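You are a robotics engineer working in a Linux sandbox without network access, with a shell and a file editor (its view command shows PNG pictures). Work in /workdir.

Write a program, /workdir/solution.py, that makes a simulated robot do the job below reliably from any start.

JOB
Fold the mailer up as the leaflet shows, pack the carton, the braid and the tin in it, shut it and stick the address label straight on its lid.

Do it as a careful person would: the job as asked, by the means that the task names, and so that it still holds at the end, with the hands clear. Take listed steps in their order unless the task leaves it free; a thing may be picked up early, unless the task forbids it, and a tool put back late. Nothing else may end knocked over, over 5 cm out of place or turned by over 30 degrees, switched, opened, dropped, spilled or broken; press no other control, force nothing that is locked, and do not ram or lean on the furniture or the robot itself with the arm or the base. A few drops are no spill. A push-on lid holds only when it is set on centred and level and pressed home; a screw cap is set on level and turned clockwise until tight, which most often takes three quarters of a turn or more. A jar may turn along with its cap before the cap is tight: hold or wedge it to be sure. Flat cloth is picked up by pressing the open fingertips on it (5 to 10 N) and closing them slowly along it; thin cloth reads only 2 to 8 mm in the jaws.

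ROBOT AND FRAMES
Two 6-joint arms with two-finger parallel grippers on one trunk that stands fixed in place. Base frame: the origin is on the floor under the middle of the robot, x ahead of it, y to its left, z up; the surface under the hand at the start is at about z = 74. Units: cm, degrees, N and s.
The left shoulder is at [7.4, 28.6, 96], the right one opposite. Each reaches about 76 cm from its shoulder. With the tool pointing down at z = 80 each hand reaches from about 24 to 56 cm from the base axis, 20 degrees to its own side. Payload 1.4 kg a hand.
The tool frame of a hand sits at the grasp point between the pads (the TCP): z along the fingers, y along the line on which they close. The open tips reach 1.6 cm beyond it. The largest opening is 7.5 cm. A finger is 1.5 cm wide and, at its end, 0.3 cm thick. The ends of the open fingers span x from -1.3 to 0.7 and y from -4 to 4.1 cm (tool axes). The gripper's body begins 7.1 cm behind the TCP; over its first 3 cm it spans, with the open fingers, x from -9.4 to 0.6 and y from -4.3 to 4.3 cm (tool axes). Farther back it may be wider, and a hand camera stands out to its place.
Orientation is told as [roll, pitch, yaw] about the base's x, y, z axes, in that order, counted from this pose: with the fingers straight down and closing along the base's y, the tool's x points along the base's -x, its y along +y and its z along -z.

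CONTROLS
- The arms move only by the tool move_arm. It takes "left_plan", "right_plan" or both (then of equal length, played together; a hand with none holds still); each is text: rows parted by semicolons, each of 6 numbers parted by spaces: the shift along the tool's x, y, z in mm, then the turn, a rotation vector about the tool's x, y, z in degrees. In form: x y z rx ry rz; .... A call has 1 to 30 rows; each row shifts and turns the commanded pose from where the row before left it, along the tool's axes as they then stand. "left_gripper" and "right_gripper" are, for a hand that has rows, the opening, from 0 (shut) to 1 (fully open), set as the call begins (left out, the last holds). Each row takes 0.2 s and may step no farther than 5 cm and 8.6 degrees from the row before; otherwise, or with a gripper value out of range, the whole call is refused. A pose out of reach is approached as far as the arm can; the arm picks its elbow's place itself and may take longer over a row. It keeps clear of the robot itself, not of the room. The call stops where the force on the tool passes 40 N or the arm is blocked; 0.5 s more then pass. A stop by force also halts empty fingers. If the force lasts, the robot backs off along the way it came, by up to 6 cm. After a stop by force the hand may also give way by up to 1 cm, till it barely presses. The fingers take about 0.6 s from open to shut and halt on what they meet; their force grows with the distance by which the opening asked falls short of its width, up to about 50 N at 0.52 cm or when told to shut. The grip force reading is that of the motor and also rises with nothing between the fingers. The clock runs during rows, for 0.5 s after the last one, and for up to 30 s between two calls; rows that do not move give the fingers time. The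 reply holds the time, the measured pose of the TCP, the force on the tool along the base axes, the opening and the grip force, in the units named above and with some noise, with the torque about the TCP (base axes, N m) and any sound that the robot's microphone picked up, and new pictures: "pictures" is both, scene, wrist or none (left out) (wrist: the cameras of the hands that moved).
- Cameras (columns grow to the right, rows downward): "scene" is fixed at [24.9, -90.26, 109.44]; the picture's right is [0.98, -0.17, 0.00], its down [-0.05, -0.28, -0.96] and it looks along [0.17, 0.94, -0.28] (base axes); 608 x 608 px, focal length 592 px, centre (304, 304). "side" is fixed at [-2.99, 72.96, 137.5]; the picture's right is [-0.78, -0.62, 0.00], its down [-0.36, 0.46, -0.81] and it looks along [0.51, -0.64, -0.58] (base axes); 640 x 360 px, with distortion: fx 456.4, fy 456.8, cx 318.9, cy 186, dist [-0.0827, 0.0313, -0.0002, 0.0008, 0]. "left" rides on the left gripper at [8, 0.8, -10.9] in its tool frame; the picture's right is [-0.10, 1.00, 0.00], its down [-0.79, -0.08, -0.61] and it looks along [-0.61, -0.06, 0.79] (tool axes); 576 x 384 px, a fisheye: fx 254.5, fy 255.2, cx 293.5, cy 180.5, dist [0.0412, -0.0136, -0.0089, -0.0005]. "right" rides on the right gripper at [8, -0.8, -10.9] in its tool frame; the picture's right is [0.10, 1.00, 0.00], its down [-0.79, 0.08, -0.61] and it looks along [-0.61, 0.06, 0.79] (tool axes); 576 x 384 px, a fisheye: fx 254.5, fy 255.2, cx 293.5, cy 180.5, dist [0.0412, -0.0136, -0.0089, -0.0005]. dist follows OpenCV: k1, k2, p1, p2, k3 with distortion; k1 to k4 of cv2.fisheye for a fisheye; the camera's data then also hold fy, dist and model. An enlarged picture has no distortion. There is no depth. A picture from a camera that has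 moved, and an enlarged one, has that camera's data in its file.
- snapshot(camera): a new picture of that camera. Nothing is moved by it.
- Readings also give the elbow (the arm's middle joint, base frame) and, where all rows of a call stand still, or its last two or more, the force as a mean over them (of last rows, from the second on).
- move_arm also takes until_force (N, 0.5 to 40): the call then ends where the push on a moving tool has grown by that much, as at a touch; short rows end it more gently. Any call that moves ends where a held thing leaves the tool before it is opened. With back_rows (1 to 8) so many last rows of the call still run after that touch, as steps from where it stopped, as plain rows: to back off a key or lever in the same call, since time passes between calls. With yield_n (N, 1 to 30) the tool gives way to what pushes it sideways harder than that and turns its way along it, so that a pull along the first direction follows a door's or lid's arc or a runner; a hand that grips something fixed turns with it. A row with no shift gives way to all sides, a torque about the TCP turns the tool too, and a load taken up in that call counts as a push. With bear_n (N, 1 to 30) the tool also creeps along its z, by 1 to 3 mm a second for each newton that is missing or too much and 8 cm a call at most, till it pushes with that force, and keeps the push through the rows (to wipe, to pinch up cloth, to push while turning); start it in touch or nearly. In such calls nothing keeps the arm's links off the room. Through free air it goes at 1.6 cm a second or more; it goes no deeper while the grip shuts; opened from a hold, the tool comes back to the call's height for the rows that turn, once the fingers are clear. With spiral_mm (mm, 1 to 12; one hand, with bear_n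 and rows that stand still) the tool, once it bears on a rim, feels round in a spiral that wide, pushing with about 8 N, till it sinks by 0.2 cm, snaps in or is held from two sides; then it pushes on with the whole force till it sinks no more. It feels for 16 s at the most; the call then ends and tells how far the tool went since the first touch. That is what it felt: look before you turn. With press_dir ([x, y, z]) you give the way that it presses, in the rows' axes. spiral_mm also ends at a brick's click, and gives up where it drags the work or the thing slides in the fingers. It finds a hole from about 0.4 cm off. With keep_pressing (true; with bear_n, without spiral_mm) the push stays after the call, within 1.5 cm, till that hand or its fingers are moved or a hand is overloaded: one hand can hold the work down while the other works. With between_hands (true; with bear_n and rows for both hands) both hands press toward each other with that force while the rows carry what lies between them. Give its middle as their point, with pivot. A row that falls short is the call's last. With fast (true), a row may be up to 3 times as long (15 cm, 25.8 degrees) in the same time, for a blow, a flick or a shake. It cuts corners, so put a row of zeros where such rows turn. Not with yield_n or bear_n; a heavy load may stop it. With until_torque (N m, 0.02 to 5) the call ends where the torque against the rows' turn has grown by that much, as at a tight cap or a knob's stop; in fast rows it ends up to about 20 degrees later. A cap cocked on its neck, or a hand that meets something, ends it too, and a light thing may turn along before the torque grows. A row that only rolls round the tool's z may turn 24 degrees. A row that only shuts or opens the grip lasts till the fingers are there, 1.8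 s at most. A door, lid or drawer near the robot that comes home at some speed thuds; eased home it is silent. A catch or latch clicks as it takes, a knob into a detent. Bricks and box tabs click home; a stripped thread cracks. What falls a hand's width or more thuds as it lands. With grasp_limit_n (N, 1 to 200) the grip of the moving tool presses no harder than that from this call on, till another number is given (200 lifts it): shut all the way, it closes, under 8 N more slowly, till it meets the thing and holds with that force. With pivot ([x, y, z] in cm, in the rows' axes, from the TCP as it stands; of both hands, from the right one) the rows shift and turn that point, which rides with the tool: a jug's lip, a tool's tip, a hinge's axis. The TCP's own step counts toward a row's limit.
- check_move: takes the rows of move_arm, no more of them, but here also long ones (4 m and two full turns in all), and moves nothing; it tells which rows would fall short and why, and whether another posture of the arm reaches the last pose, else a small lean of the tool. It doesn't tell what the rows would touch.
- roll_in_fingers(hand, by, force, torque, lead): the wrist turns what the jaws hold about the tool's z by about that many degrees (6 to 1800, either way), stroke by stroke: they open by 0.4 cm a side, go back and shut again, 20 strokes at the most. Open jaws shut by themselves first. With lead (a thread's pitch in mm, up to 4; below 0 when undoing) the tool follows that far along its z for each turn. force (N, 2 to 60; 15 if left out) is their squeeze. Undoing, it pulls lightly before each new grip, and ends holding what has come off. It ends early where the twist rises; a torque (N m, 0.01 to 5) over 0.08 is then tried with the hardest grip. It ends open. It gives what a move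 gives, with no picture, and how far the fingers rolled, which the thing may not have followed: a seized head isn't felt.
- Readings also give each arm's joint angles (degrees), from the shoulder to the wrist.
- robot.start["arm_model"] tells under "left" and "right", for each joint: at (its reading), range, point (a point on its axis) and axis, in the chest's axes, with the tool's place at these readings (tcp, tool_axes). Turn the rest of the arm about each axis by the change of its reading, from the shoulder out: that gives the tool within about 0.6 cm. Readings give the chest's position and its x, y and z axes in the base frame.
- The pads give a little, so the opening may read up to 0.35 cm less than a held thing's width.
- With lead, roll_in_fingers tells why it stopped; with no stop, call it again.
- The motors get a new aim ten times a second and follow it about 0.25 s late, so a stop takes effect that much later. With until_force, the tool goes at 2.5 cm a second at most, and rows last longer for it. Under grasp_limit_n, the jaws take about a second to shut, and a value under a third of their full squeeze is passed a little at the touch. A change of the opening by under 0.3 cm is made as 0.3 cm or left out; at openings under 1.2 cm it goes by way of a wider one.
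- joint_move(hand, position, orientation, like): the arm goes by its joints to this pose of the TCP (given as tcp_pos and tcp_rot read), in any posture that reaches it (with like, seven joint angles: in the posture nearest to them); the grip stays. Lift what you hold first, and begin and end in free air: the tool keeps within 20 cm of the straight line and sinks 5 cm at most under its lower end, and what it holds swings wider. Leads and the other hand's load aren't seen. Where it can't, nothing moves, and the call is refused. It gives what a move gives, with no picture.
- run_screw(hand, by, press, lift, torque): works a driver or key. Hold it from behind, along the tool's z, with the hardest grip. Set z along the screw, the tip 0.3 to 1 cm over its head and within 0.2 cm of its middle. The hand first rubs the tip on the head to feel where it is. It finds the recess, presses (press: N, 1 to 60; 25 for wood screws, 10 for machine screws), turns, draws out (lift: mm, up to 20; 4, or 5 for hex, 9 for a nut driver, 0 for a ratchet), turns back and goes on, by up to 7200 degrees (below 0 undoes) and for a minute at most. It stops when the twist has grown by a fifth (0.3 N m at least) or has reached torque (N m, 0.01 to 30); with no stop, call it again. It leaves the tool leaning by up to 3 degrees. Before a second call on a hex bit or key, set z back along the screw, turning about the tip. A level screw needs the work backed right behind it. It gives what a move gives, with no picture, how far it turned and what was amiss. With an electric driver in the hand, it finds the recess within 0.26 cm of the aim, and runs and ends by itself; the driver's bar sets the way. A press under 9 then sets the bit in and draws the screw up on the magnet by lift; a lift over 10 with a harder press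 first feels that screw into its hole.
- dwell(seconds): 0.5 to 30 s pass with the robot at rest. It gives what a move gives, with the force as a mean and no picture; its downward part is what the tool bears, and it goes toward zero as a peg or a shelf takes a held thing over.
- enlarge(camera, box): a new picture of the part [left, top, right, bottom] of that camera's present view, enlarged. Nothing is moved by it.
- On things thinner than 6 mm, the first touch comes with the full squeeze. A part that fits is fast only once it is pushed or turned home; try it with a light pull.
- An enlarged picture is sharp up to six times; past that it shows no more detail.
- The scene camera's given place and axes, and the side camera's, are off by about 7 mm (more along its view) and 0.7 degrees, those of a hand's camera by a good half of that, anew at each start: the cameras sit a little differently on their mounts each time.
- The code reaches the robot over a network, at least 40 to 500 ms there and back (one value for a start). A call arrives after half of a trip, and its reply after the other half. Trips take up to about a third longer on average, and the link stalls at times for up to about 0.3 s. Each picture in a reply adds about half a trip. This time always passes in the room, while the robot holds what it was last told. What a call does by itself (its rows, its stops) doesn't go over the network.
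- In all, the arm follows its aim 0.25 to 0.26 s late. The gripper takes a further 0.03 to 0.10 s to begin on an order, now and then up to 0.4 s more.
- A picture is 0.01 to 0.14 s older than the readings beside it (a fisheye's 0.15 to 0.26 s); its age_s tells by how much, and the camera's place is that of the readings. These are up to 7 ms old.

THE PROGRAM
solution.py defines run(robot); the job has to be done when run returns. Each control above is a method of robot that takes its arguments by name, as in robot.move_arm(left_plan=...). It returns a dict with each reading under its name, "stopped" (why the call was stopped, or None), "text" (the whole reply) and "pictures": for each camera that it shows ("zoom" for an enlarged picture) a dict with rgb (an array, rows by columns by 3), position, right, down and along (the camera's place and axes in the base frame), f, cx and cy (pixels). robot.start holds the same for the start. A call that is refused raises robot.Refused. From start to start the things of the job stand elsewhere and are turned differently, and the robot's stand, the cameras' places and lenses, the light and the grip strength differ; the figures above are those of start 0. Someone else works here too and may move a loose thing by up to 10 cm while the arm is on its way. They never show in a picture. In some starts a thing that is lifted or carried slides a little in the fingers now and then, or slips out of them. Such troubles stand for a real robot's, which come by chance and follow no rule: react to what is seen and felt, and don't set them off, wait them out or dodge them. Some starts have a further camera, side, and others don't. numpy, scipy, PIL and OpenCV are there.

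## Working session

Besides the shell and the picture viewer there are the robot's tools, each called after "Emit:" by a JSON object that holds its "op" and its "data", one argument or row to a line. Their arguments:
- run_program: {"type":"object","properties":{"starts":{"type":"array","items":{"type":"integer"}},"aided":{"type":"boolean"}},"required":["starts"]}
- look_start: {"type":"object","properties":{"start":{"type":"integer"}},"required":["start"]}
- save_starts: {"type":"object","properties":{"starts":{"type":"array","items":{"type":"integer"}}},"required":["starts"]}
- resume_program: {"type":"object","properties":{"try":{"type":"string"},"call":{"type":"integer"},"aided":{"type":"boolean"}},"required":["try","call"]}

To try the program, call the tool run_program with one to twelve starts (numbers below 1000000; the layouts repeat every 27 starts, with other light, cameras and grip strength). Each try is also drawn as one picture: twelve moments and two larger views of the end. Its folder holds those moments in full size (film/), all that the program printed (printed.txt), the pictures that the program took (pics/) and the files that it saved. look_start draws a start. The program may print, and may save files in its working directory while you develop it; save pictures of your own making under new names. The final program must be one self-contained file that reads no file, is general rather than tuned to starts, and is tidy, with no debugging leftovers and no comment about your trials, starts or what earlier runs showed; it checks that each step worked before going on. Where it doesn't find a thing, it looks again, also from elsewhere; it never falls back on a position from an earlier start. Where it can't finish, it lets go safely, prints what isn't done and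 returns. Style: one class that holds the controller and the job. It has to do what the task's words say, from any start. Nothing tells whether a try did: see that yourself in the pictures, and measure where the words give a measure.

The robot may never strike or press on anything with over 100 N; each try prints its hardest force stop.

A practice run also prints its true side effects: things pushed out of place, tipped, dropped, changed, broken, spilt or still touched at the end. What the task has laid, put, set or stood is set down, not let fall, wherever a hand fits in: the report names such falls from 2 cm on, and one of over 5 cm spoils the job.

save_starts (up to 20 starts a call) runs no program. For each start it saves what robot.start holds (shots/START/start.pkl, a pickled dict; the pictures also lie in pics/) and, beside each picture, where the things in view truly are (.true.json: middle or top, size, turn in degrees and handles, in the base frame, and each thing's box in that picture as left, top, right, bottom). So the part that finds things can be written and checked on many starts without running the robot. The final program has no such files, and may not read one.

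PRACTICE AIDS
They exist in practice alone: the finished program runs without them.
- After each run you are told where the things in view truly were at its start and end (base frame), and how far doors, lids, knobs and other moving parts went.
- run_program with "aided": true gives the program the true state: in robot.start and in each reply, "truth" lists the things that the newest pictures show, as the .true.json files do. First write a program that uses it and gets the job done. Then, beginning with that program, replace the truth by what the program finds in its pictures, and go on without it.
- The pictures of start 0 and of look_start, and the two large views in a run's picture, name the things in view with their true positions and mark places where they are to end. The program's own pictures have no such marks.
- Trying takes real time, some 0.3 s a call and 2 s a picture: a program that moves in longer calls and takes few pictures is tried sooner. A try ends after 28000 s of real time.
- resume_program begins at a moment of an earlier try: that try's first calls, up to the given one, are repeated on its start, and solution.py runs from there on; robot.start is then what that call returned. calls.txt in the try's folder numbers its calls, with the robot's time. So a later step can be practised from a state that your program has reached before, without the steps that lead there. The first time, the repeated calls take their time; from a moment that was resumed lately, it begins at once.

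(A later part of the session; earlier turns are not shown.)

```bash
cd /workdir
cat src/1_core.py
```

```text
class Trouble(Exception):
    """A step did not work."""


class Blocked(Trouble):
    """A move was stopped on its way, or lost its hold."""


class MailerJob:
    """Controls the two arms and does the job."""

    def __init__(self, robot):
        self.robot, self.reply = robot, robot.start
        chest = np.array(robot.start['chest position'])
        self.arms = {}
        for hand in HANDS:
            model = robot.start['arm_model'][hand]
            self.arms[hand] = {
                'at': np.array(model['at'])[JOINTS], 'range': np.array(model['range'])[JOINTS],
                'points': np.array(model['point'])[JOINTS] + chest, 'axes': unit(np.array(model['axis'])[JOINTS]),
                'tcp': np.array(model['tcp']) + chest,
                'tool': Rotation.from_matrix(np.array(model['tool_axes']).T).as_matrix()}
            self.arms[hand]['home'] = self.inverse(hand, np.array([38, -31 * SIDE[hand], 82]), np.diag([-1, 1, -1.]))[0]
        self.errors = {hand: USUAL_ERRORS.copy() for hand in HANDS}
        self.command = {hand: self.reading(hand) for hand in HANDS}
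        self.aim = {hand: self.where(hand) for hand in HANDS}
        self.doubts = {hand: [] for hand in HANDS}
        self.sightings, self.mounts, self.browns = [], [], {}
        self.place = np.array([0, 0, -90.])
        self.angles = {}
        self.clicks = self.edge = 0
        self.tray = self.feeder = self.working_place = None
        self.pinned = self.holding = self.carrying = self.way_back = None

    # ------------------------------------------------------------ arms

    def forward(self, hand, joints):
        """The tool's pose, and the joints' axes and places, at these joint angles."""
        arm, turn, shift, axes, points = self.arms[hand], np.eye(3), np.zeros(3), [], []
        for axis, point, angle in zip(arm['axes'], arm['points'], joints - arm['at']):
            axes.append(turn @ axis)
            points.append(turn @ point + shift)
            turn = turn @ spin(axis * angle)
            shift = points[-1] - turn @ point
        return turn @ arm['tcp'] + shift, turn @ arm['tool'], np.array(axes), np.array(points)

    def inverse(self, hand, tcp, tool, joints=None, margin=1):
        """Joint angles for a pose, and by how much they miss it."""
        arm = self.arms[hand]
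        joints = np.array([0, 20, 80, 80, 90, 0.]) if joints is None else joints
        for _ in range(60):
            now, now_tool, axes, points = self.forward(hand, joints)
            miss = np.r_[tcp - now, 20 * np.radians(spin_of(tool @ now_tool.T))]
            if np.linalg.norm(miss) < .005:
                break
            slope = np.r_[np.cross(axes, now - points).T, 20 * axes.T]
            step = np.degrees(np.linalg.solve(slope.T @ slope + .5 * np.eye(6), slope.T @ miss))
            step *= min(1, 20 / np.abs(step).max())
            joints = np.clip(joints + step, arm['range'][:, 0] + margin, arm['range'][:, 1] - margin)
        return joints, np.linalg.norm(miss)

    def weight_on(self, hand, joints):
        """The torques (N m) that the arm's own weight puts on its joints."""
        tcp, tool, axes, points = self.forward(hand, joints)
        masses = np.array([0, 1.2, 1, .4, .4, .7])
        centres = np.array([points[0], points[1:3].mean(0), points[2:4].mean(0), points[4], points[4],
                            tcp - 12 * tool[:, 2]])
        return np.array([axes[i] @ np.cross(masses[i:] @ (centres[i:] - points[i]), -.098 * Z) for i in range(6)])

    @staticmethod
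    def deflection(errors, torques):
        """How far the joints truly stand from their readings under these torques."""
        return errors[:6] + np.r_[0, errors[12:16], 0] * torques

    def reading(self, hand):
        turn = Rotation.from_euler('xyz', self.reply[f'{hand}_tcp_rot'], degrees=True).as_matrix()
        return np.array(self.reply[f'{hand}_tcp_pos']), turn * [-1, 1, -1]

    def joints(self, hand):
        return self.inverse(hand, *self.reading(hand), np.array(self.reply[f'{hand}_joint angles'])[JOINTS], 0)[0]

    def truly(self, hand, joints, torques, errors):
        """The tool's true place and axes at these joint readings."""
        tcp, tool = self.forward(hand, joints + self.deflection(errors, torques))[:2]
        return tcp + errors[16:], tool

    def where(self, hand):
        """The tool's true pose in the base frame."""
        joints = self.joints(hand)
        return self.truly(hand, joints, self.weight_on(hand, joints), self.errors[hand]) + (np.zeros(6),)

    def posture(self, hand, target, joints=None, margin=1):
        """The true joint angles for a pose of the base frame, and by how much they miss it."""
        return self.inverse(hand, target[0] - self.errors[hand][16:], target[1], joints, margin)

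    def to_base(self, target, place=None):
        origin, axes = frame_of(self.place if place is None else place)
        return origin + axes @ target[0], axes @ target[1], (target[2].reshape(2, 3) @ axes.T).ravel()

    def to_mailer(self, target):
        origin, axes = frame_of(self.place)
        return axes.T @ (target[0] - origin), axes.T @ target[1], (target[2].reshape(2, 3) @ axes).ravel()

    def leeway(self, hand, targets, place=None):
        """The least room (cm) that the arm has in these poses, 3 degrees of a joint's range counting as 1 cm."""
        joints, least = None, np.inf
        for target in targets:
            tcp, tool, _ = self.to_base(target, place)
            joints, miss = self.posture(hand, (tcp, tool), joints, 0)
            if miss > .1:
                return -miss
            centres = np.r_[tcp + HAND_BALLS[:, :3] @ tool.T, self.forward(hand, joints)[3][3:5]]
            rooms = [np.linalg.norm(np.maximum(0, np.abs(centres - BEAM[0]) - BEAM[1]), axis=1), centres[:, 2] - TABLE]
            if self.feeder is not None:
                outside = [-cv2.pointPolygonTest(np.float32(self.feeder), (x, y), True) for x, y, _ in centres]
                rooms.append(np.hypot(np.maximum(0, outside), np.maximum(0, centres[:, 2] - TABLE - FEEDER)))
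            least = min(least, (np.array(rooms) - np.r_[HAND_BALLS[:, 3], 3.5, 3.5]).min() + 1.5,
                        np.abs(self.arms[hand]['range'].T - joints).min() / 3)
        return least

    def reaches(self, hand, targets, place=None):
        """Whether the arm reaches these poses with its joints well inside their ranges."""
        joints = None
        for target in targets:
            joints, miss = self.posture(hand, self.to_base(target, place), joints, 6)
            if miss > .1:
                return False
        return True

    def least_pitch(self, hand, targets_at, pitches, place=None):
        """The first of the pitches at which the arm reaches all of targets_at(pitch)."""
        for pitch in pitches:
            if self.reaches(hand, targets_at(pitch), place):
                return pitch
        raise Trouble(f'the {hand} hand cannot reach its work')

    def hover(self, hand, point, axes, place=None):
        """A pose in the air that leans toward the hand's shoulder as far as it must to be reached."""
        origin, frame = frame_of(self.place if place is None else place)
        lean = unit(np.cross(Z, (self.arms[hand]['points'][0] - origin) @ frame - point))
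        tilt = self.least_pitch(hand, lambda tilt: [pose(point, spin(lean * tilt) @ axes)],
                                [*range(0, 61, 5), -10, -20], place)
        return pose(point, spin(lean * tilt) @ axes)

    def aside(self, hand, u=14, v=-3, z=16, place=None):
        """A pose beside the box from which the hand's camera sees it."""
        return self.hover(hand, (SIDE[hand] * u, v, z), across(hand, 0, 12), place)

    def nearest_posture(self, hand, target, joints):
        """The joint angles for a pose; where that is just out of reach, the tool leans about its fingertips."""
        tip = target[0] + TIP * target[1][:, 2]
        lean = unit(np.cross(Z, self.arms[hand]['points'][0] - tip))
        for tilt in (0, 2, -2, 4, -4, 7, -7, 10, -10):
            found, miss = self.posture(hand, pose(tip, spin(lean * tilt) @ target[1]), joints)
            if miss < .3:
                return found
        raise Trouble(f'a pose is out of the {hand} hand\'s reach')

    def command_for(self, hand, target, joints):
        """The pose to ask for so that the soft arm gets to the target and pushes as it says."""
        joints, wrench = self.nearest_posture(hand, target, joints), target[2]
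        tcp, _, axes, points = self.forward(hand, joints)
        push = (np.cross(axes, tcp - points) @ wrench[:3] + axes @ wrench[3:]) / 100
        sag = self.deflection(self.errors[hand], self.weight_on(hand, joints) - push)
        return self.forward(hand, joints - sag + np.degrees(push / STIFFNESS))[:2], joints

    def drive(self, ways, grip=None, step=3.0, hold=0, **options):
        """Moves the hands through poses of the base frame, in rows no longer than step."""
        rows = {hand: [] for hand in ways}
        last = {hand: self.aim[hand] for hand in ways}
        for k in range(max(map(len, ways.values()))):
            goal = {hand: way[min(k, len(way) - 1)] for hand, way in ways.items()}
            change = {hand: (goal[hand][0] - a[0], spin_of(a[1].T @ goal[hand][1]), goal[hand][2] - a[2])
                      for hand, a in last.items()}
            count = max(int(np.ceil(max(np.linalg.norm(shift) / step, np.linalg.norm(turn) / min(7.5, 4 * step),
                                        np.linalg.norm(push[:3]) / 3, .5) - 1e-6))
                        for shift, turn, push in change.values())
            for hand, (shift, turn, push) in change.items():
                a = last[hand]
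                rows[hand] += [(a[0] + shift * t, a[1] @ spin(turn * t), a[2] + push * t)
                               for t in np.arange(1, count + 1) / count]
            last = goal
        for hand in ways:
            rows[hand] += rows[hand][-1:] * hold
        grips = {f'{hand}_gripper': gap / OPENING for hand, gap in (grip or {}).items()}
        while any(rows.values()):
            plans = {hand: self.plan(hand, way[:30]) for hand, way in rows.items()}
            texts = {f'{hand}_plan': plan[0] for hand, plan in plans.items()}
            self.listen(self.robot.move_arm(**texts, **grips, **options))
            for hand, plan in plans.items():
                self.command[hand], self.aim[hand] = plan[1], rows[hand][:30][-1]
            stop, done = self.reply['stopped'] or 'out of reach' * ('short' in self.reply['text']), 30
            if stop:
                count = max(map(len, rows.values()))
                rows = {hand: rows.get(hand, [self.aim[hand]] * count) for hand in HANDS}
                for hand in HANDS if self.reply['stopped'] else ways:
                    self.command[hand], self.aim[hand] = self.reading(hand), self.where(hand)
                    self.doubts[hand] = [.25, .33, .5, 1]
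                if 'left the tool' not in stop:
                    raise Blocked(f'a move was cut short: {stop}')
                if self.carrying:
                    raise Trouble(f'the {self.carrying} slipped out of the fingers')
                done = min(int(re.search(r'\d+', stop)[0]), count - 3)
            rows = {hand: way[max(0, done):] for hand, way in rows.items()}
        for hand in ways:
            if self.doubts[hand] and self.in_free_air(hand):
                self.settle(hand, self.doubts[hand].pop())

    def plan(self, hand, rows):
        """The text that takes one hand through these poses, and the pose that it is then asked to keep."""
        joints, steps, (asked, axes) = self.joints(hand), [], self.command[hand]
        for row in rows:
            (tcp, tool), joints = self.command_for(hand, row, joints)
            shift, turn = (tcp - asked) @ axes, spin_of(axes.T @ tool)
            share = 1 / max(1, np.linalg.norm(shift) / 4.9, np.linalg.norm(turn) / 8.5)
            steps.append(' '.join(f'{x * share:.3f}' for x in [*shift * 10, *turn]))
            asked, axes = asked + axes @ shift * share, axes @ spin(turn * share)
        return ';'.join(steps), (asked, axes)

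    def listen(self, reply):
        self.reply = reply
        self.clicks += str(reply.get('heard', '')).count('click')

    def move(self, ways, grip=None, place=None, **options):
        """Moves the hands through poses of the mailer's frame, or of the frame at another place."""
        ways = {hand: [self.to_base(target, place) for target in way] for hand, way in ways.items()}
        self.drive(ways, grip, **options)

    def swing(self, hand, target, place=None):
        """Poses of the base frame by which the joints turn evenly to a target, the tool not sinking on the way."""
        start, goal = self.aim[hand], self.to_base(target, place)
        first, last = self.posture(hand, start, self.joints(hand))[0], self.posture(hand, goal)[0]
        way = []
        for share in np.linspace(0, 1, 3 + int(np.abs(last - first).max() / 15))[1:-1]:
            tcp, tool = self.forward(hand, first + (last - first) * share)[:2]
            tcp = tcp + self.errors[hand][16:]
            way.append((tcp + Z * max(0, min(start[0][2], goal[0][2]) - tcp[2]), tool, np.zeros(6)))
        return way + [goal]

    def go(self, hand, *way, grip=None, **options):
        self.move({hand: way}, None if grip is None else {hand: grip}, **options)

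    def press(self, hand, at, force, up=.6):
        """Feels its way down onto something and bears on it, at(height, push) being the pose; gives both."""
        push = 0
        for _ in range(10):
            self.go(hand, at(up, push), step=.5)
            felt = self.reply[f'{hand}_force'][2]
            if push and (abs(felt - force) < 4 or felt < force and up <= -1.2):
                break
            if push or felt > 6 or up < -.4:
                up, push = max(-1.2, up + (felt - 2 - 1.4 * push) / 24), (force - 2) / 1.4
            else:
                up -= .3
        return up, push

    def pin(self, hand, u, v, tilt=25, force=21, above=9):
        """Holds the card down on the table with one hand's shut fingertips."""
        def at(up, force=0):
            return leaning(pitch, up, force)

        def leaning(pitch, up, force=0):
            return pose((u, v, CARD + up), across(hand, tilt, pitch), tip_for(pitch), -force * Z)

        pitch = self.least_pitch(hand, lambda p: [leaning(p, 0), leaning(p, 9)], range(0, 33, 8))
        self.go(hand, at(above), at(1), grip=0)
        up, push = self.press(hand, at, force, -.45)
        self.pinned = hand, np.array([u, v, CARD + up]), across(hand, tilt, pitch), tip_for(pitch), -push * Z

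    def unpin(self, up=9):
        hand, point, axes, part, _ = self.pinned
        self.go(hand, pose(point + .2 * Z, axes, part), pose(point + up * Z, axes, part))
        self.pinned = None

    def work(self, hand, *way, grip=None, **options):
        """Moves one hand while the pinning hand takes up its sideways push."""
        holder, point, axes, part, push = self.pinned
        bracing = [pose(point, axes, part, push - target[2][:3] * [.7, .7, 0]) for target in way]
        self.move({hand: way, holder: bracing}, None if grip is None else {hand: grip}, **options)

    @contextmanager
    def warily(self):
        """Frees both hands from the card if a move is stopped, so that the step can be tried again."""
        try:
            yield
        except Blocked:
            self.pinned = None
            self.drive({hand: [lifted(aim, 0)] * 3 + [raised_to(aim, 12)] for hand, aim in self.aim.items()},
                       {hand: max(2.5, min(OPENING, self.gap(hand))) for hand in HANDS})

    def in_free_air(self, hand):
        tcp, _, wrench = self.aim[hand]
        return (tcp[2] > TABLE + 10 and not wrench.any() and np.linalg.norm(self.reply[f'{hand}_force']) < 9
                and (self.gap(hand) < .02 or self.reply[f'{hand}_grasp_force'] < 3))

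    def settle(self, hand, share=.3):
        """Draws the remembered command toward the reading, so that no offset stays after a stop or builds up."""
        (tcp, tool), (now, now_tool) = self.command[hand], self.reading(hand)
        self.command[hand] = tcp + share * (now - tcp), tool @ spin(share * spin_of(tool.T @ now_tool))

    def gap(self, hand):
        return self.reply[f'{hand}_finger_gap']

    # ------------------------------------------------------------ cameras

    def raw_view(self, hand):
        picture, joints = self.robot.snapshot(camera=hand)['pictures'][hand], self.joints(hand)
        return dict(make_view(picture), hand=hand, tool=self.reading(hand), joints=joints,
                    torques=self.weight_on(hand, joints), gap=self.reply[f'{hand}_finger_gap'])

    def corrected(self, view, errors=None):
        """The view with its camera where it truly was."""
        errors = self.errors[view['hand']] if errors is None else errors
        tcp, tool = self.truly(view['hand'], view['joints'], view['torques'], errors)
        read, read_tool = view['tool']
        return dict(view, tool=(tcp, tool), position=tcp + tool @ ((view['position'] - read) @ read_tool + errors[6:9]),
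                    axes=view['axes'] @ read_tool @ spin(errors[9:12]).T @ tool.T)

    def informed(self, raw):
        """The corrected view, with what is known of the table."""
        return dict(self.corrected(raw), browns=self.browns.get(raw['hand']), edge=self.edge)

    def view(self, hand):
        return self.informed(self.raw_view(hand))

    def locate(self, views, creases=()):
        """Fits the mailer's place and the named creases to its outline."""
        def state(x):
            return self.place + x[:3], {**self.angles, **{name: self.angles.get(name, 0) + change
                                                          for name, change in zip(creases, x[3:])}}

        def model(x):
            points = np.concatenate(list(mailer_rims(*state(x)).values()))
            return [(view, points + Z * CARD / 2) for view in views]

        def wanted(x):
            return np.concatenate([against_table(view, mailer_rims(*state(x))) for view in views])

        self.believe(*state(fit_edges(model, [view['brown'] for view in views], [1, 1, 3] + [10] * len(creases),
                                      (20, 12, 8, 4, 3), .05, wanted)[0]))

    def believe(self, place, angles):
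        """Takes the mailer to be at this place, without moving the hand that holds it."""
        holding = self.holding and self.to_base(self.holding[1])
        self.place, self.angles = place, angles
        self.holding = self.holding and (self.holding[0], self.to_mailer(holding))

    def find_mailer(self, views, creases=()):
        """Fits the mailer to the pictures, searching more widely if it is not about where it was left."""
        evidence, before = [card_evidence(view) for view in views], (self.place, self.angles)
        for enough in (.75, .5):
            self.locate(views, creases)
            match = agreement(views, evidence, self.place, self.angles)
            self.log('== agree %.2f' % match)
            if match > enough:
                return
            self.believe(likeliest_place(views, evidence, *before), before[1])
        raise Trouble('the mailer does not look as it should')

    def look(self, hands=HANDS, creases=()):
        """Takes pictures and finds the mailer in them."""
        views = [self.view(hand) for hand in hands]
        self.find_mailer(views, creases)
        return views

    def calibrate(self, sightings):
        """Fits the arms' errors to groups of pictures of the flat blank; gives them, its last place and the misfit."""
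        def misfit(x):
            errors = dict(zip(HANDS, x[:count].reshape(2, -1)))
            parts = [(errors[hand] - USUAL_ERRORS) / ERROR_SPREAD for hand in HANDS]
            parts += [(self.truly(hand, joints, torques, errors[hand])[0] - tcp) / HOME_SPREAD
                      for hand, joints, torques, tcp in homes]
            parts += [weight @ (errors[hand][6:12] - mount) for hand, mount, weight in self.mounts]
            for group, place in zip(sightings, x[count:].reshape(-1, 3)):
                origin, axes = frame_of(place)
                for raw, position, camera, weight in group['views']:
                    view = self.corrected(raw, errors[raw['hand']])
                    parts.append(weight @ np.r_[(view['position'] - origin) @ axes - position,
                                                spin_of((view['axes'] @ axes).T @ camera)])
            return np.concatenate(parts)

        homes = [(hand, arm['home'], self.weight_on(hand, arm['home']), self.forward(hand, arm['home'])[0])
                 for hand, arm in self.arms.items()]
        count = 2 * len(USUAL_ERRORS)
        first = np.concatenate([self.errors[hand] for hand in HANDS] + [group['place'] for group in sightings])
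        fit = least_squares(misfit, first, max_nfev=6)
        newest = fit.fun[-6 * len(sightings[-1]['views']):]
        return dict(zip(HANDS, fit.x[:count].reshape(2, -1))), fit.x[-3:], np.sqrt(np.mean(newest ** 2))

    def survey(self, stations):
        """Looks at the flat blank from several stations, which calibrates the arms and finds the blank."""
        for shift in ((0, 0, 0), (2, 0, 3), (0, 0, 6)):
            group, views = {'views': []}, []
            for station in stations:
                self.drive({hand: [lifted(station[hand], shift)] for hand in HANDS}, BOTH_OPEN, step=4)
                for hand in HANDS:
                    self.settle(hand)
                    raw = self.raw_view(hand)
                    mount, known, share = mount_from_fingers(raw)
                    if share > .7:
                        spread = np.linalg.inv(known) + np.diag([.06] * 3 + [.1] * 3) ** 2
                        self.mounts.append((hand, mount, np.linalg.cholesky(np.linalg.inv(spread)).T))
                    view = self.informed(raw)
                    place = blank_seen_at(view)
                    view, known, count, share = camera_from_blank(view, place)
                    self.log('   view', hand, count, round(share, 2))
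                    if count < 80 or share < .68:
                        continue
                    origin, axes = frame_of(place)
                    both = np.kron(np.eye(2), axes)
                    spread = 2 * both.T @ np.linalg.inv(known) @ both + np.diag([.07] * 3 + [.12] * 3) ** 2
                    numbers = {key: raw[key] for key in ('hand', 'tool', 'joints', 'torques', 'position', 'axes')}
                    group['views'].append((numbers, (view['position'] - origin) @ axes, view['axes'] @ axes,
                                           np.linalg.cholesky(np.linalg.inv(spread)).T))
                    group['place'] = place
                    views.append(raw)
                    inside = cv2.erode(cover(view, mailer_rims(place, {})), np.ones((7, 7))) > own_hand(raw)
                    red, green, blue = table_colour(view, place)
                    self.browns[hand] = (red - blue) / (red + green + blue + 60), np.median(view['brown'][inside])
            if {view['hand'] for view in views} != set(HANDS):
                continue
            errors, place, misfit = self.calibrate(self.sightings + [group])
            if misfit < 2.5:
                self.errors, self.place = errors, place
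                self.sightings.append(dict(group, place=self.place))
                self.aim = {hand: self.where(hand) for hand in HANDS}
                return [self.informed(view) for view in views]
        raise Trouble('the flat mailer was not found')
```

```bash
cd /workdir && cat src/3_fold.py
```

```text
    # ------------------------------------------------------------ folding the box

    def measure(self, hands, name, candidates):
        """Looks at one crease and gives its angle."""
        views = [self.view(hand) for hand in hands]
        for _ in range(2):
            self.angles[name] = likeliest(views, self.place, self.angles, name, candidates)
            self.find_mailer(views, [name])
        return self.angles[name]

    def astray(self, hand):
        """How far the hand is from where it was sent."""
        return np.linalg.norm(self.where(hand)[0] - self.aim[hand][0])

    def bite(self, hand, at, edge, gap, force=12):
        """Catches a flat flap's edge with a finger pad and bends it up far enough to stay off the table."""
        self.go(hand, at(0, edge + .45, 8, up=9), grip=gap)
        self.go(hand, at(0, edge + .45, 8, up=1.2))
        up, push = self.press(hand, lambda up, push: at(0, edge + .45, 8, up=up, down=push), 18)
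        self.work(hand, at(0, edge, 8, inward=force, down=.75 * push, up=up), step=.3, hold=1)
        self.work(hand, at(0, edge, 8, inward=force, down=1, up=up),
                  *[at(a, edge, 8, inward=force, onward=3, up=up) for a in (10, 20, 30, 40)], step=.5)
        caught = self.astray(hand) < 2.2
        self.log('== bite', caught)
        self.work(hand, at(40, edge, 8, inward=3, onward=3), at(36, edge + 1.2, 8), at(15, edge + 1.2, 15))
        if not caught:
            raise Blocked('the flap slipped off the finger')

    def fold_back_ear(self, hand):
        """Gets under a back ear and folds it right over, while the other hand holds the blank down."""
        g, v, edge, gap = SIDE[hand], 7.5, 4.65, 4.5

        def path(pitch):
            return arc((g * EAR, v, 0), g * U, across(hand, 0, pitch), gap, tip_for(pitch)[0])

        def corners(pitch):
            return [path(pitch)(0, edge, 8), path(pitch)(0, edge, 8, up=9), path(pitch)(90, edge, 28)]

        at = path(self.least_pitch(hand, corners, range(5, 41, 5)))
        self.pin(OTHER[hand], -g * 2.5, v)
        if self.angles.get(f'{hand} back ear', 0) < 12:
            self.bite(hand, at, edge, gap)
        else:
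            self.go(hand, at(15, edge + 1.2, 20, up=8), at(15, edge + 1.2, 20), grip=gap)
        self.go(hand, at(4, edge + .7, 28), at(7, edge - .4, 28), *[at(a, edge - .8, 28) for a in (20, 35, 50)],
                *[at(a, edge - 1.1, 28 + (a - 65) / 12, up=.15) for a in range(65, 166, 20)],
                at(180, edge - 1.1, 37, down=3, up=.6), step=1, hold=2)
        self.peek(hand)
        self.go(hand, *[at(a, edge - .5, 30, up=.3) for a in (150, 120, 90, 65)], at(65, edge + 4, 20), step=2)
        self.unpin()

    def crease_back_ear(self, hand):
        """Creases a back ear so that it springs back to stand upright."""
        for _ in range(8):
            self.keep_square()
            with self.warily():
                self.fold_back_ear(hand)
            self.go(OTHER[hand], self.aside(OTHER[hand], 8, 2, 11))
            if self.measure(HANDS, f'{hand} back ear', range(0, 111, 5)) > 65:
                return
        raise Trouble(f'the {hand} back ear would not fold')

    def park(self, hand, axes, u=18, v=-3, z=14):
        self.go(hand, pose((SIDE[hand] * u, v, z), axes))

    def fold_front_wall(self):
        """Gets under the front wall and folds it well over toward the base, where it is kept for a while."""
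        edge, gap = LID - WALL, 4.5
        first, at = (arc((u, -WALL, 0), -V, along('right', 30), gap, .7) for u in (3, 6))
        self.drive({'right': self.swing('right', pose((18, -3, 14), across('right', 10)))})
        self.park('right', along('right'), v=-9)
        if self.angles.get('front', 0) < 25:
            self.pin('left', 1.5, 0, 30)
            self.bite('right', first, edge, gap, 15)
            self.unpin(3)
        else:
            self.go('right', at(15, edge + 1.2, 20, up=8), grip=gap)
        self.pin('left', -4, 2.5, 15, above=3)
        self.work('right', at(12, edge + 1.2, 20), at(6.5, edge + .7, 20), at(6.5, edge - .4, 20),
                  *[at(a, edge - .9, 20, onward=4) for a in (14, 22, 35, 50, 70, 85, 100)],
                  *[at(a, edge - 1.2, 20 + (a - 100) / 4, onward=push) for a, push in ((115, 4), (130, 6), (145, 10))],
                  step=1, hold=1)
        self.robot.dwell(seconds=20)
        self.peek('right')
        self.work('right', *[at(a, edge - 1, 20 + max(0, a - 100) / 4) for a in range(130, 54, -15)],
                  at(55, edge + 2.5, 10, up=4), step=2)
        self.unpin()

    def stand_front_wall(self):
        """Creases the front wall so that it springs back to stand nearly upright."""
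        for _ in range(8):
            self.keep_square()
            with self.warily():
                self.fold_front_wall()
            if self.measure(HANDS, 'front', range(0, 91, 5)) > 60:
                self.park('left', across('left', 15))
                self.park('left', along('left', 22), 14, -8)
                return
        raise Trouble('the front wall would not fold')

    def on_front_wall(self, hand, u, z, push=(0, 0, 0)):
        """The pose in which the jaws straddle the front wall and hold it nearly upright."""
        turn = spin(U * 3)
        return pose(turn @ (SIDE[hand] * u, 0, z) - WALL * V, turn @ along(hand, 40), (-.6, 0, TIP), push)

    def fold_front_ear(self, hand):
        """Sweeps a front ear inward and pinches it flat while the other hand holds the wall; tells if it was caught."""
        g, holder, gap, radius, turn = SIDE[hand], OTHER[hand], 4.8, 3.3, spin(U * 3)

        def at(angle, up=0):
            return pose(turn @ (g * (EAR + radius * cos(angle)), radius * sin(angle), 3) + (0, -WALL, up),
                        turn @ along(hand, np.interp(angle, (-35, 60, 135), (22, 24, 40))), (-.6, -g * gap / 2, TIP))

        hold, pinch = self.on_front_wall(holder, 3, 4.5), self.on_front_wall(hand, 5.8, 3)
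        self.move({holder: [self.on_front_wall(holder, 3, 11)], hand: [lifted(at(-35, 8), -2 * V)]},
                  {holder: 4, hand: gap})
        self.go(holder, hold)
        self.go(holder, hold, grip=0, hold=4, grasp_limit_n=40)
        self.move({holder: [self.on_front_wall(holder, 3, 4.5, -7 * Z)], hand: [lifted(at(-35), -2 * V)]}, step=1.5)
        self.go(hand, *[at(a) for a in range(-30, 136, 15)], step=1)
        self.go(hand, pinch, grip=0, hold=4, step=.5, grasp_limit_n=25)
        self.listen(self.robot.dwell(seconds=1.5))
        caught = self.gap(hand) > .37
        self.log('== pinch', self.gap(hand))
        self.go(hand, pinch, *[at(a) for a in range(135, 44, -15)], at(45, 8), grip=gap, step=1.5)
        self.go(holder, hold)
        self.go(holder, hold, hold, hold, self.on_front_wall(holder, 3, 11), grip=3)
        return caught

    def crease_front_ear(self, hand):
        """Creases a front ear so that it springs back square to the front wall."""
        name = f'{hand} front ear'
        for _ in range(3):
            with self.warily():
                if self.fold_front_ear(hand):
                    self.angles[name] = 94
            self.look(HANDS, ['front', name])
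            if self.angles[name] > 60:
                return
        raise Trouble(f'the {name} would not fold')

    def on_back_ear(self, hand, angle, pitch, down=0, back=0):
        """The pose in which the jaws straddle a back ear while the back wall stands at this angle."""
        axes = across(hand, 0, pitch)
        return pose(spin(U * angle) @ (SIDE[hand] * EAR, 4.6, 2.8) + (0, WALL, CARD / 2) - back * axes[:, 2], axes,
                    (0, 0, 0), -down * Z)

    def take_by_ear(self, hand, angle, pitch):
        """Pinches a back ear while the back wall stands at this angle."""
        for gap in (3, 4.5, 6):
            self.go(hand, *[self.on_back_ear(hand, angle, pitch, back=back) for back in (7, 3)], grip=gap)
            self.go(hand, self.on_back_ear(hand, angle, pitch), step=1)
            self.go(hand, self.on_back_ear(hand, angle, pitch), grip=0, hold=4, grasp_limit_n=200)
            if .08 < self.gap(hand) < .7:
                return
            self.go(hand, *[self.on_back_ear(hand, angle, pitch, back=back) for back in (0, 0, 0, 9)], grip=gap)
            self.angles['back'] = angle
            self.look([hand], [f'{hand} back ear'])
        raise Trouble(f'the {hand} back ear was missed')

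    def raise_back_wall(self):
        """Turns the back wall upright by its ears, hand over hand; the left hand then keeps it there."""
        self.move({hand: [pose((g * 14, -4, 16), along(hand)), pose((g * 13, 0, 15), across(hand, 0, 10))]
                   for hand, g in SIDE.items()})
        for hand in HANDS * 4:
            angle = np.clip(self.angles.get('back', 0), 0, 86)
            until = min(angle + 36, 87)
            first = self.least_pitch(hand, lambda p: [self.on_back_ear(hand, angle, p, back=b) for b in (0, 6)],
                                     np.arange(45 - until + angle, 46, 3))
            self.take_by_ear(hand, angle, first)
            if self.holding:
                here = self.held(0)
                self.go(OTHER[hand], here, here, here, lifted(here, -7 * here[1][:, 2]), grip=3)
            turning = [self.on_back_ear(hand, a, first + a - angle, 3) for a in np.linspace(angle, until, 5)]
            self.go(hand, *turning, step=1)
            self.holding, self.angles['back'] = (hand, turning[-1]), until - 3
            self.go(OTHER[hand], self.aside(OTHER[hand]))
            self.look([OTHER[hand]], ['back'])
            if hand == 'left' and self.angles['back'] > 83:
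                self.hold(9)
                return
        raise Trouble('the back wall would not stand up')

    def held(self, down, roll=0, inward=0):
        """The holding hand's pose when it presses the box down or rolls it up on its own side."""
        hand, (tcp, axes, _) = self.holding
        edge, turn = SIDE[hand] * OUTER * U, spin(V * SIDE[hand] * roll)
        return edge + turn @ (tcp - edge), turn @ axes, np.r_[-SIDE[hand] * inward, 0, -down, 0, 0, 0]

    def hold(self, down, roll=0):
        self.go(self.holding[0], self.held(down, roll), step=1)

    def let_go(self, hand, *onward, gap=3):
        """Opens the jaws where they are, lifts them off the wall that they held and goes on."""
        here = lifted(self.to_mailer(self.aim[hand]), 0)
        self.go(hand, here)
        self.go(hand, here, here, here, lifted(here, (0, -1.5, 8.5)), *onward, grip=gap, step=2.5)

    def on_side(self, hand, u, z, tilt=0, gap=0):
        """The pose with the inner fingertip at a point, leaning back far enough to clear the lid."""
        return pose((SIDE[hand] * u, .4, z), across(hand, tilt, 32), (0, SIDE[hand] * gap / 2, TIP))

    def round_side(self, hand, z, angle, radius, *rest):
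        """The same, with the point given by its angle and radius from a crease of the outer wall."""
        return self.on_side(hand, OUTER + radius * cos(angle), z + radius * sin(angle), *rest)

    def roll_side(self, hand):
        """Gets under a side strip while the other hand tips the box, and stands it up against the ears."""
        holder, gap = OTHER[hand], 5.4

        def at(*place):
            return self.round_side(hand, *place)

        self.move({hand: [self.on_side(hand, 20, 13, 25), self.on_side(hand, 26, 8, 40)],
                   holder: [self.held(3), self.held(2, 8)]}, {hand: 0})
        self.go(hand, self.on_side(hand, 26, 2.6, 45), self.on_side(hand, 22.4, 2.6, 45), step=1.5)
        self.move({hand: [at(0, 14, 13, 45)], holder: [self.held(3), self.held(12)]}, step=1)
        self.go(hand, *[at(0, a, 13, 45) for a in (22, 33, 45)], step=1.5)
        self.peek(hand)
        self.go(hand, at(0, 50, 12.8, 40, gap), grip=gap, step=1)
        self.go(hand, at(0, 65, 12.5, 38, gap), at(0, 80, 11.5, 35, gap), at(0, 87, 10.5, 35, gap), step=1.5)
        self.move({hand: [at(HEIGHT, *place, gap) for place in ((100, 3.1, 35), (120, 3.3, 32), (140, 3.7, 27))],
                   holder: [self.held(12, 0, push) for push in (3, 5, 4)]}, step=1)
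        self.angles.update({f'{hand} outer': 90, f'{hand} top': 34, f'{hand} inner': 12})
        self.locate([self.view(hand)], ['lid'])

    def pinch_side(self, hand, lean):
        """Rolls the inner wall down between the open jaws and pinches it to the outer one; tells if they met."""
        gap, down = 5.4, ((4.5, 5.5, 3 + lean), (4.3, 3, lean), (4.3, 1.6 + lean / 13, lean))
        self.move({hand: [self.on_side(hand, 4.6, 7.5, 13, gap)], OTHER[hand]: [self.held(12)]}, step=1)
        self.go(hand, *[self.on_side(hand, *place, gap) for place in down], step=1)
        self.peek(hand)
        self.go(hand, self.on_side(hand, 6.7, 1.4 + lean / 25, lean - 2, 2.8), grip=2.8, hold=1, step=.7)
        self.go(hand, self.on_side(hand, 8.8, 1.5), grip=0, hold=5, grasp_limit_n=30)
        self.peek(hand)
        return self.gap(hand) < 1.3

    def seat_tab(self, hand):
        """Bears on the pinched wall with the palm while the inner fingertip pushes its tab across the slot."""
        g, clicks = SIDE[hand], self.clicks
        wall = g * self.to_mailer(self.where(hand))[0][0]

        def palm(up, down=0):
            return pose((g * (wall - .2), -4.4, HEIGHT + .35 + up), across(hand, -4, 41), (.6, 0, -7.1),
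                        6 * g * U - down * Z)

        self.go(hand, self.on_side(hand, wall, 1.6), self.on_side(hand, wall, 1.6), palm(1), grip=2, step=1)
        for force, limit in ((21, 30), (25, 30), (27, 36), (27, 44)):
            if self.clicks == clicks:
                up, push = self.press(hand, palm, force)
            if self.clicks == clicks:
                self.go(hand, palm(up, push), grip=0, hold=6, grasp_limit_n=limit)
                self.go(hand, palm(up + .1, push), grip=2, hold=2)
        self.go(hand, lifted(palm(1), 0), step=1)

    def press_side(self, hand, lean):
        """Presses a rolled side wall home from above."""
        g = SIDE[hand]

        def top(up, down=0):
            return pose((g * 8.7, 0, HEIGHT + .2 + up), along(hand, 3 + lean, 8), push=-down * Z)

        self.go(hand, lifted(top(4), 2 * g * U), top(2), top(1.2), grip=0)
        up, _ = self.press(hand, top, 22, .3)
        self.go(hand, top(up), top(3), lifted(top(5), 4 * g * U), pose((g * 13, -1.5, 13), across(hand, 0, 25)))

    def gather_side(self, hand):
        """Stands a side wall that has sprung back up again, with the open jaws round its top."""
        self.go(hand, self.on_side(hand, 17, 14, 45, OPENING), self.on_side(hand, 17, 9, 45, OPENING), grip=OPENING)
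        self.move({hand: [self.on_side(hand, 4.4, 9.2, 45, OPENING)], OTHER[hand]: [self.held(12, 0, 4)]}, step=1.5)
        self.go(hand, self.on_side(hand, 5.1, 8.5, 35, 5.4), grip=5.4, step=.5)

    def stands_firm(self, hand):
        """Nudges a side wall, which makes it spring open unless it is locked, and looks at it."""
        self.gather_side(hand)
        self.let_go(hand, self.aside(hand), gap=OPENING)
        return likeliest([self.view(hand)], self.place, self.angles, f'{hand} outer', (30, 50, 70, 90)) == 90

    def lock_side(self, hand):
        """Rolls the inner wall in and presses it down until its tab clicks; the hand leans clear of the other arm."""
        clicks, lean = self.clicks, 4
        self.move({hand: [self.on_side(hand, 5.4, 8.9, 20, 5.4)], OTHER[hand]: [self.held(12, 0, 2)]}, step=1)
        self.angles.update({f'{hand} {name}': 90 for name in ('outer', 'top', 'inner')})
        for attempt in range(8):
            try:
                if attempt:
                    self.gather_side(hand)
                pinched = self.pinch_side(hand, lean)
                if pinched and self.clicks == clicks:
                    self.seat_tab(hand)
                self.let_go(hand)
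                if pinched or self.clicks > clicks:
                    self.press_side(hand, lean)
            except Blocked:
                lean = min(10, lean + 3 * ('other arm' in self.reply['text']))
                self.hold(12)
                self.let_go(hand)
            if self.clicks > clicks:
                return
        if not self.stands_firm(hand):
            raise Trouble(f'the {hand} side wall would not lock')

    def take_by_side(self, hand):
        """Pinches a finished side wall."""
        grip = self.on_side(hand, 9, 3)
        self.go(hand, lifted(grip, (0, -1.5, 8)), grip=4)
        self.go(hand, grip, step=1.5)
        self.go(hand, grip, grip=0, hold=4, grasp_limit_n=200)
        if self.gap(hand) < .5:
            raise Trouble(f'the {hand} side wall was missed')
        self.holding = hand, grip

    def change_hands(self):
        """The right hand slides the box to where the left strip has room, lets it settle and holds it there."""
        self.take_by_side('right')
        self.let_go('left', self.aside('left'))
        self.angles.update(back=88, front=88)
        self.look(['left'], ['lid'])
        room = [u + 1j * v for u in range(-39, 13, 2) for v in range(-8, 7, 2)]
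        self.shift_box(self.free_place(room, 38.5, 0))
        self.let_go('right')
        self.look(['left'], ['lid'])
        self.take_by_side('right')

    def shift_box(self, goal):
        """Slides the box over the table with the right hand, which holds it; the left one keeps beside it."""
        places = np.linspace(self.place, goal, 5)
        self.drive({'right': [self.to_base(self.held(0), place) for place in places],
                    'left': [self.to_base(self.aside('left', place=place), place) for place in places]},
                   step=1.5, hold=2)
        self.place = np.array(goal, float)
```

```bash
cd /workdir && cat src/4_pack.py src/7_job.py
```

```text
    # ------------------------------------------------------------ packing

    def roomy_place(self, outline, poses, enough):
        """A place nearby that keeps an outline clear and leaves enough leeway in the poses, and its cost."""
        places = np.r_[[self.place], grid(np.arange(36, 47, 1.5), np.arange(-14, 13, 2), np.arange(-112, -83, 4))]
        costs = 2 * self.crowding(places, outline) + np.abs(places - self.place) @ [.03, .03, .015] + .3
        costs[0] -= .3
        best, poses = (np.inf, None), list(poses)
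        for k in np.argsort(costs):
            lack = 0
            for n, (hand, target) in enumerate(poses):
                if costs[k] + lack >= best[0]:
                    poses.insert(0, poses.pop(max(0, n - 1)))
                    break
                lack = max(lack, enough - self.leeway(hand, [target], places[k]))
            best = min(best, (costs[k] + lack, k), key=lambda choice: choice[0])
        return places[best[1]], best[0]

    def move_box(self, outline, poses):
        """Slides the open box to where an outline is clear and the hands have room for the poses, and lets go of it."""
        goal = self.roomy_place(outline, poses, 4)[0]
        self.log('== box', goal)
        if self.holding or (goal != self.place).any():
            if not self.holding:
                self.take_by_side('right')
            self.go('left', self.aside('left'), grip=OPENING)
            self.shift_box(goal)
            self.go('left', self.aside('left', 27, -5))
            self.let_go('right', self.aside('right'))
            self.holding = None
            self.look(HANDS, ['lid'])

    def room_from_box(self, target):
        """How far a hand in this pose of the base frame keeps from the open box, leaving its fingers aside."""
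        tcp, tool, _ = self.to_mailer(target)
        outside = np.abs((tcp + HAND_BALLS[:, :3] @ tool.T)[:, None] - OPEN_BOX[:, 0]) - OPEN_BOX[:, 1]
        return (np.linalg.norm(outside.clip(0), axis=2).min(1) - HAND_BALLS[:, 3]).min()

    def sight_good(self, name, near=False):
        """Where, and how high, the right camera sees one of the goods outside the box, if it does."""
        view = self.view('right')
        mailer = cv2.dilate(cover(view, mailer_rims(self.place, self.angles)), np.ones((15, 15)))
        place, floor, share = find_good(view, good_evidence(view, name) * (1 - mailer), name, TRAY, near)
        self.log('== good', name, place, round(floor, 2), round(share, 2))
        return place if share > .12 else None, floor

    def search_good(self, name):
        """Looks over the tray and round it until one of the goods is seen; gives its place."""
        middle, shoulder = (self.tray.min(0) + self.tray.max(0)) / 2, self.arms['right']['points'][0, :2]
        beside = self.to_base(pose((19, -3, 0), np.eye(3)))[0][:2]
        for spot in [*(middle + [(-5, 0), (-14, 2), (6, 3), (7, -9), (-8, -10)]), beside]:
            out, reach = unit(spot - shoulder), np.linalg.norm(spot - shoulder)
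            place = np.r_[shoulder + out * np.clip(reach, 28, 48), np.degrees(np.arctan2(*out[::-1])) - 90]

            def at(pitch):
                return pose(19 * Z, across('right', 0, pitch))

            pitches = np.arange(np.clip(2 * (reach - 28), -25, 0), 46, 5)
            pitch = self.least_pitch('right', lambda p: [at(p)], pitches, place)
            self.drive({'right': self.swing('right', at(pitch), place)}, {'right': OPENING}, step=4)
            place = self.sight_good(name)[0]
            if place is not None:
                return place
        return None

    @staticmethod
    def on_good(u, v, z):
        """The pose that holds one of the goods with its underside's middle at a point."""
        return pose((u, v - .2, z + .7), across('right', 0, 34))

    def holds_good(self, name):
        return abs(self.gap('right') - GOODS[name][0][0]) < .7

    def pick_good(self, name, place):
        """Closes in on one of the goods, looking again on the way, and lifts it; tells whether that worked."""
        def ease(place):
            turn = np.linalg.norm(spin_of(self.aim['right'][1].T @ self.to_base(self.on_good(0, 0, 0), place)[1]))
            room = min(self.room_from_box(self.to_base(self.on_good(0, 0, z), place)) for z in (0, 9))
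            return min(6, room + 1, self.leeway('right', [self.on_good(0, 0, z) for z in (0, 4)], place)) - .01 * turn

        def at(up):
            tcp, axes, _ = self.on_good(0, 0, floor + up)
            return self.hover('right', tcp + TIP * axes[:, 2], axes, place)

        floor = TRAY
        for look, up in enumerate((7, 3.2, 3.2, 3.2, 3.2)):
            place = max((place + turn * Z for turn in range(0, 360, 20 if name == 'tin' else 180)), key=ease)
            self.drive({'right': self.swing('right', at(up), place)}, {'right': GOODS[name][0][0] + 1.8})
            seen, floor = self.sight_good(name, near=True)
            if seen is None:
                return False
            change = np.r_[seen[:2] - place[:2], 0 if name == 'tin' else (seen[2] - place[2] + 90) % 180 - 90]
            place = place + change
            if look and (np.abs(change) < [1, 1, 10]).all():
                break
        else:
            return False
        self.go('right', at(2), at(0), place=place, step=.7, hold=1)
        self.go('right', at(0), place=place, grip=0, hold=9, grasp_limit_n=7)
        if not self.holds_good(name):
            self.go('right', at(0), at(0), at(0), at(7), place=place, grip=OPENING)
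            return False
        self.carrying, self.way_back = name, [self.to_base(at(up), place) for up in (9, 2, 0)]
        self.go('right', at(1), at(2), at(4), at(9), place=place, step=2)
        return True

    def set_good_down(self, name, u, floor):
        """Carries one of the goods over the side wall and sets it down toward the back, clear of the tuck."""
        self.drive({'right': self.swing('right', self.on_good(24, -1, 10))})
        self.look()
        if not self.holds_good(name):
            raise Trouble(f'the {name} slipped out of the fingers')
        self.go('right', self.on_good(13, -1, 10), self.on_good(u, -1, 9.5), self.on_good(u, .1, 8.5))
        self.go('right', self.on_good(u, .1, floor + 6), self.on_good(u, .1, floor + 2), step=1.2)
        self.go('right', self.on_good(u, .9, floor + .9), self.on_good(u, .9, floor + .1), step=.5, hold=1)
        self.carrying = None
        self.go('right', *[self.on_good(u, .9, floor + .1)] * 3, self.on_good(u, .7, floor + 2), self.on_good(u, .1, 8),
                self.on_good(u + 3, -1, 10), self.aside('right', 10, -7, 13), grip=GOODS[name][0][0] + .8, step=2)

    def lies_in_box(self, name, floor):
        """Looks into the box from above; tells whether one of the goods lies there."""
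        looking = [self.hover('right', point, along('right')) for point in ((10, -7, 13), (0, -2, 13))]
        self.drive({'right': self.swing('right', self.aside('right', 10, -7, 13))})
        self.go('right', *looking, grip=OPENING)
        view, (origin, axes) = self.view('right'), frame_of(self.place)
        corners = origin + np.c_[rectangle(np.array([17, 10])), [floor + THICK] * 4] @ axes.T
        inside = cv2.fillPoly(np.zeros(view['light'].shape, np.uint8), [np.int32(project(view, corners))], 1) > 0
        place, _, share = find_good(view, np.where(inside, good_evidence(view, name, inside), -1), name, floor)
        self.log('== inside', name, (place[:2] - origin[:2]) @ axes[:2, :2], place[2] - self.place[2], round(share, 2))
        self.go('right', looking[0], self.aside('right', 15, -6))
        return share > .25

    def pack_good(self, name, u, floor):
        """Takes one of the goods from the tray and sets it down in the box."""
        for _ in range(6):
            try:
                place = None if self.carrying else self.search_good(name)
                if place is not None and not self.pick_good(name, place):
                    continue
                if self.carrying:
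                    self.set_good_down(name, u, floor)
            except Trouble:
                self.log('== trouble')
                self.carrying = self.carrying if self.holds_good(name) else None
                self.drive({'right': [raised_to(self.aim['right'], 12)]})
            if not self.carrying and self.lies_in_box(name, floor):
                return
        raise Trouble(f'the {name} could not be packed')

    def pack(self):
        """Sets the box well away from the tray, as the hand's camera stands far out in picking, and fills it."""
        self.angles.update(back=89.5, front=89, lid=0)
        room = np.r_[grid(range(-13, 22, 2), range(-6, 7, 2)), grid(range(13, 28, 2), range(2, 21, 2))] @ [1, 1j]
        self.move_box(room, [('right', self.on_good(*point)) for point in ((3, 0, 2), (-3, 1, 0), (-3, 0, 9))])
        self.pack_good('carton', -2.8, CARD)
        self.pack_good('braid', 3.1, CARD)
        self.pack_good('tin', -2.8, CARD + THICK)

    # ------------------------------------------------------------ the job

    def fold(self):
        """Folds the flat blank into an open box with both side walls locked."""
        self.crease_back_ear('right')
        self.crease_back_ear('left')
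        self.stand_front_wall()
        self.crease_front_ear('left')
        self.crease_front_ear('right')
        self.raise_back_wall()
        self.roll_side('right')
        self.lock_side('right')
        self.change_hands()
        self.roll_side('left')
        self.lock_side('left')

    def withdraw(self):
        """Puts back what is carried, opens both hands and lifts them clear."""
        if self.carrying:
            with suppress(Trouble):
                self.drive({'right': self.swing('right', self.to_mailer(self.way_back[0]))})
                self.drive({'right': self.way_back}, step=1, hold=1)
            self.carrying = None
        for hand in HANDS:
            try:
                here = self.where(hand)
                self.drive({hand: [here] * 3 + [raised_to(here, 16)]},
                           {hand: min(OPENING, self.gap(hand) + 1.5)}, step=2)
            except Trouble as trouble:
                print(f'The {hand} hand is not clear: {trouble}.')

    def run(self):
        steps = [('fold the mailer', (self.look_around, self.square_up, self.fold)),
                 ('pack the carton, the braid and the tin', (self.pack,)),
                 ('shut the lid', (self.make_room_for_lid, self.crease_wings, self.fold_tuck, self.shut_lid)),
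                 ('stick the label on', (self.stick_label,))]
        for k, (_, parts) in enumerate(steps):
            try:
                for part in parts:
                    part()
            except (Trouble, self.robot.Refused) as trouble:
                print(f'Stopped because {trouble}. Not done:', '; '.join(name for name, _ in steps[k:]) + '.')
                self.withdraw()
                return
        print('The mailer is folded, packed, shut and labelled.')
```

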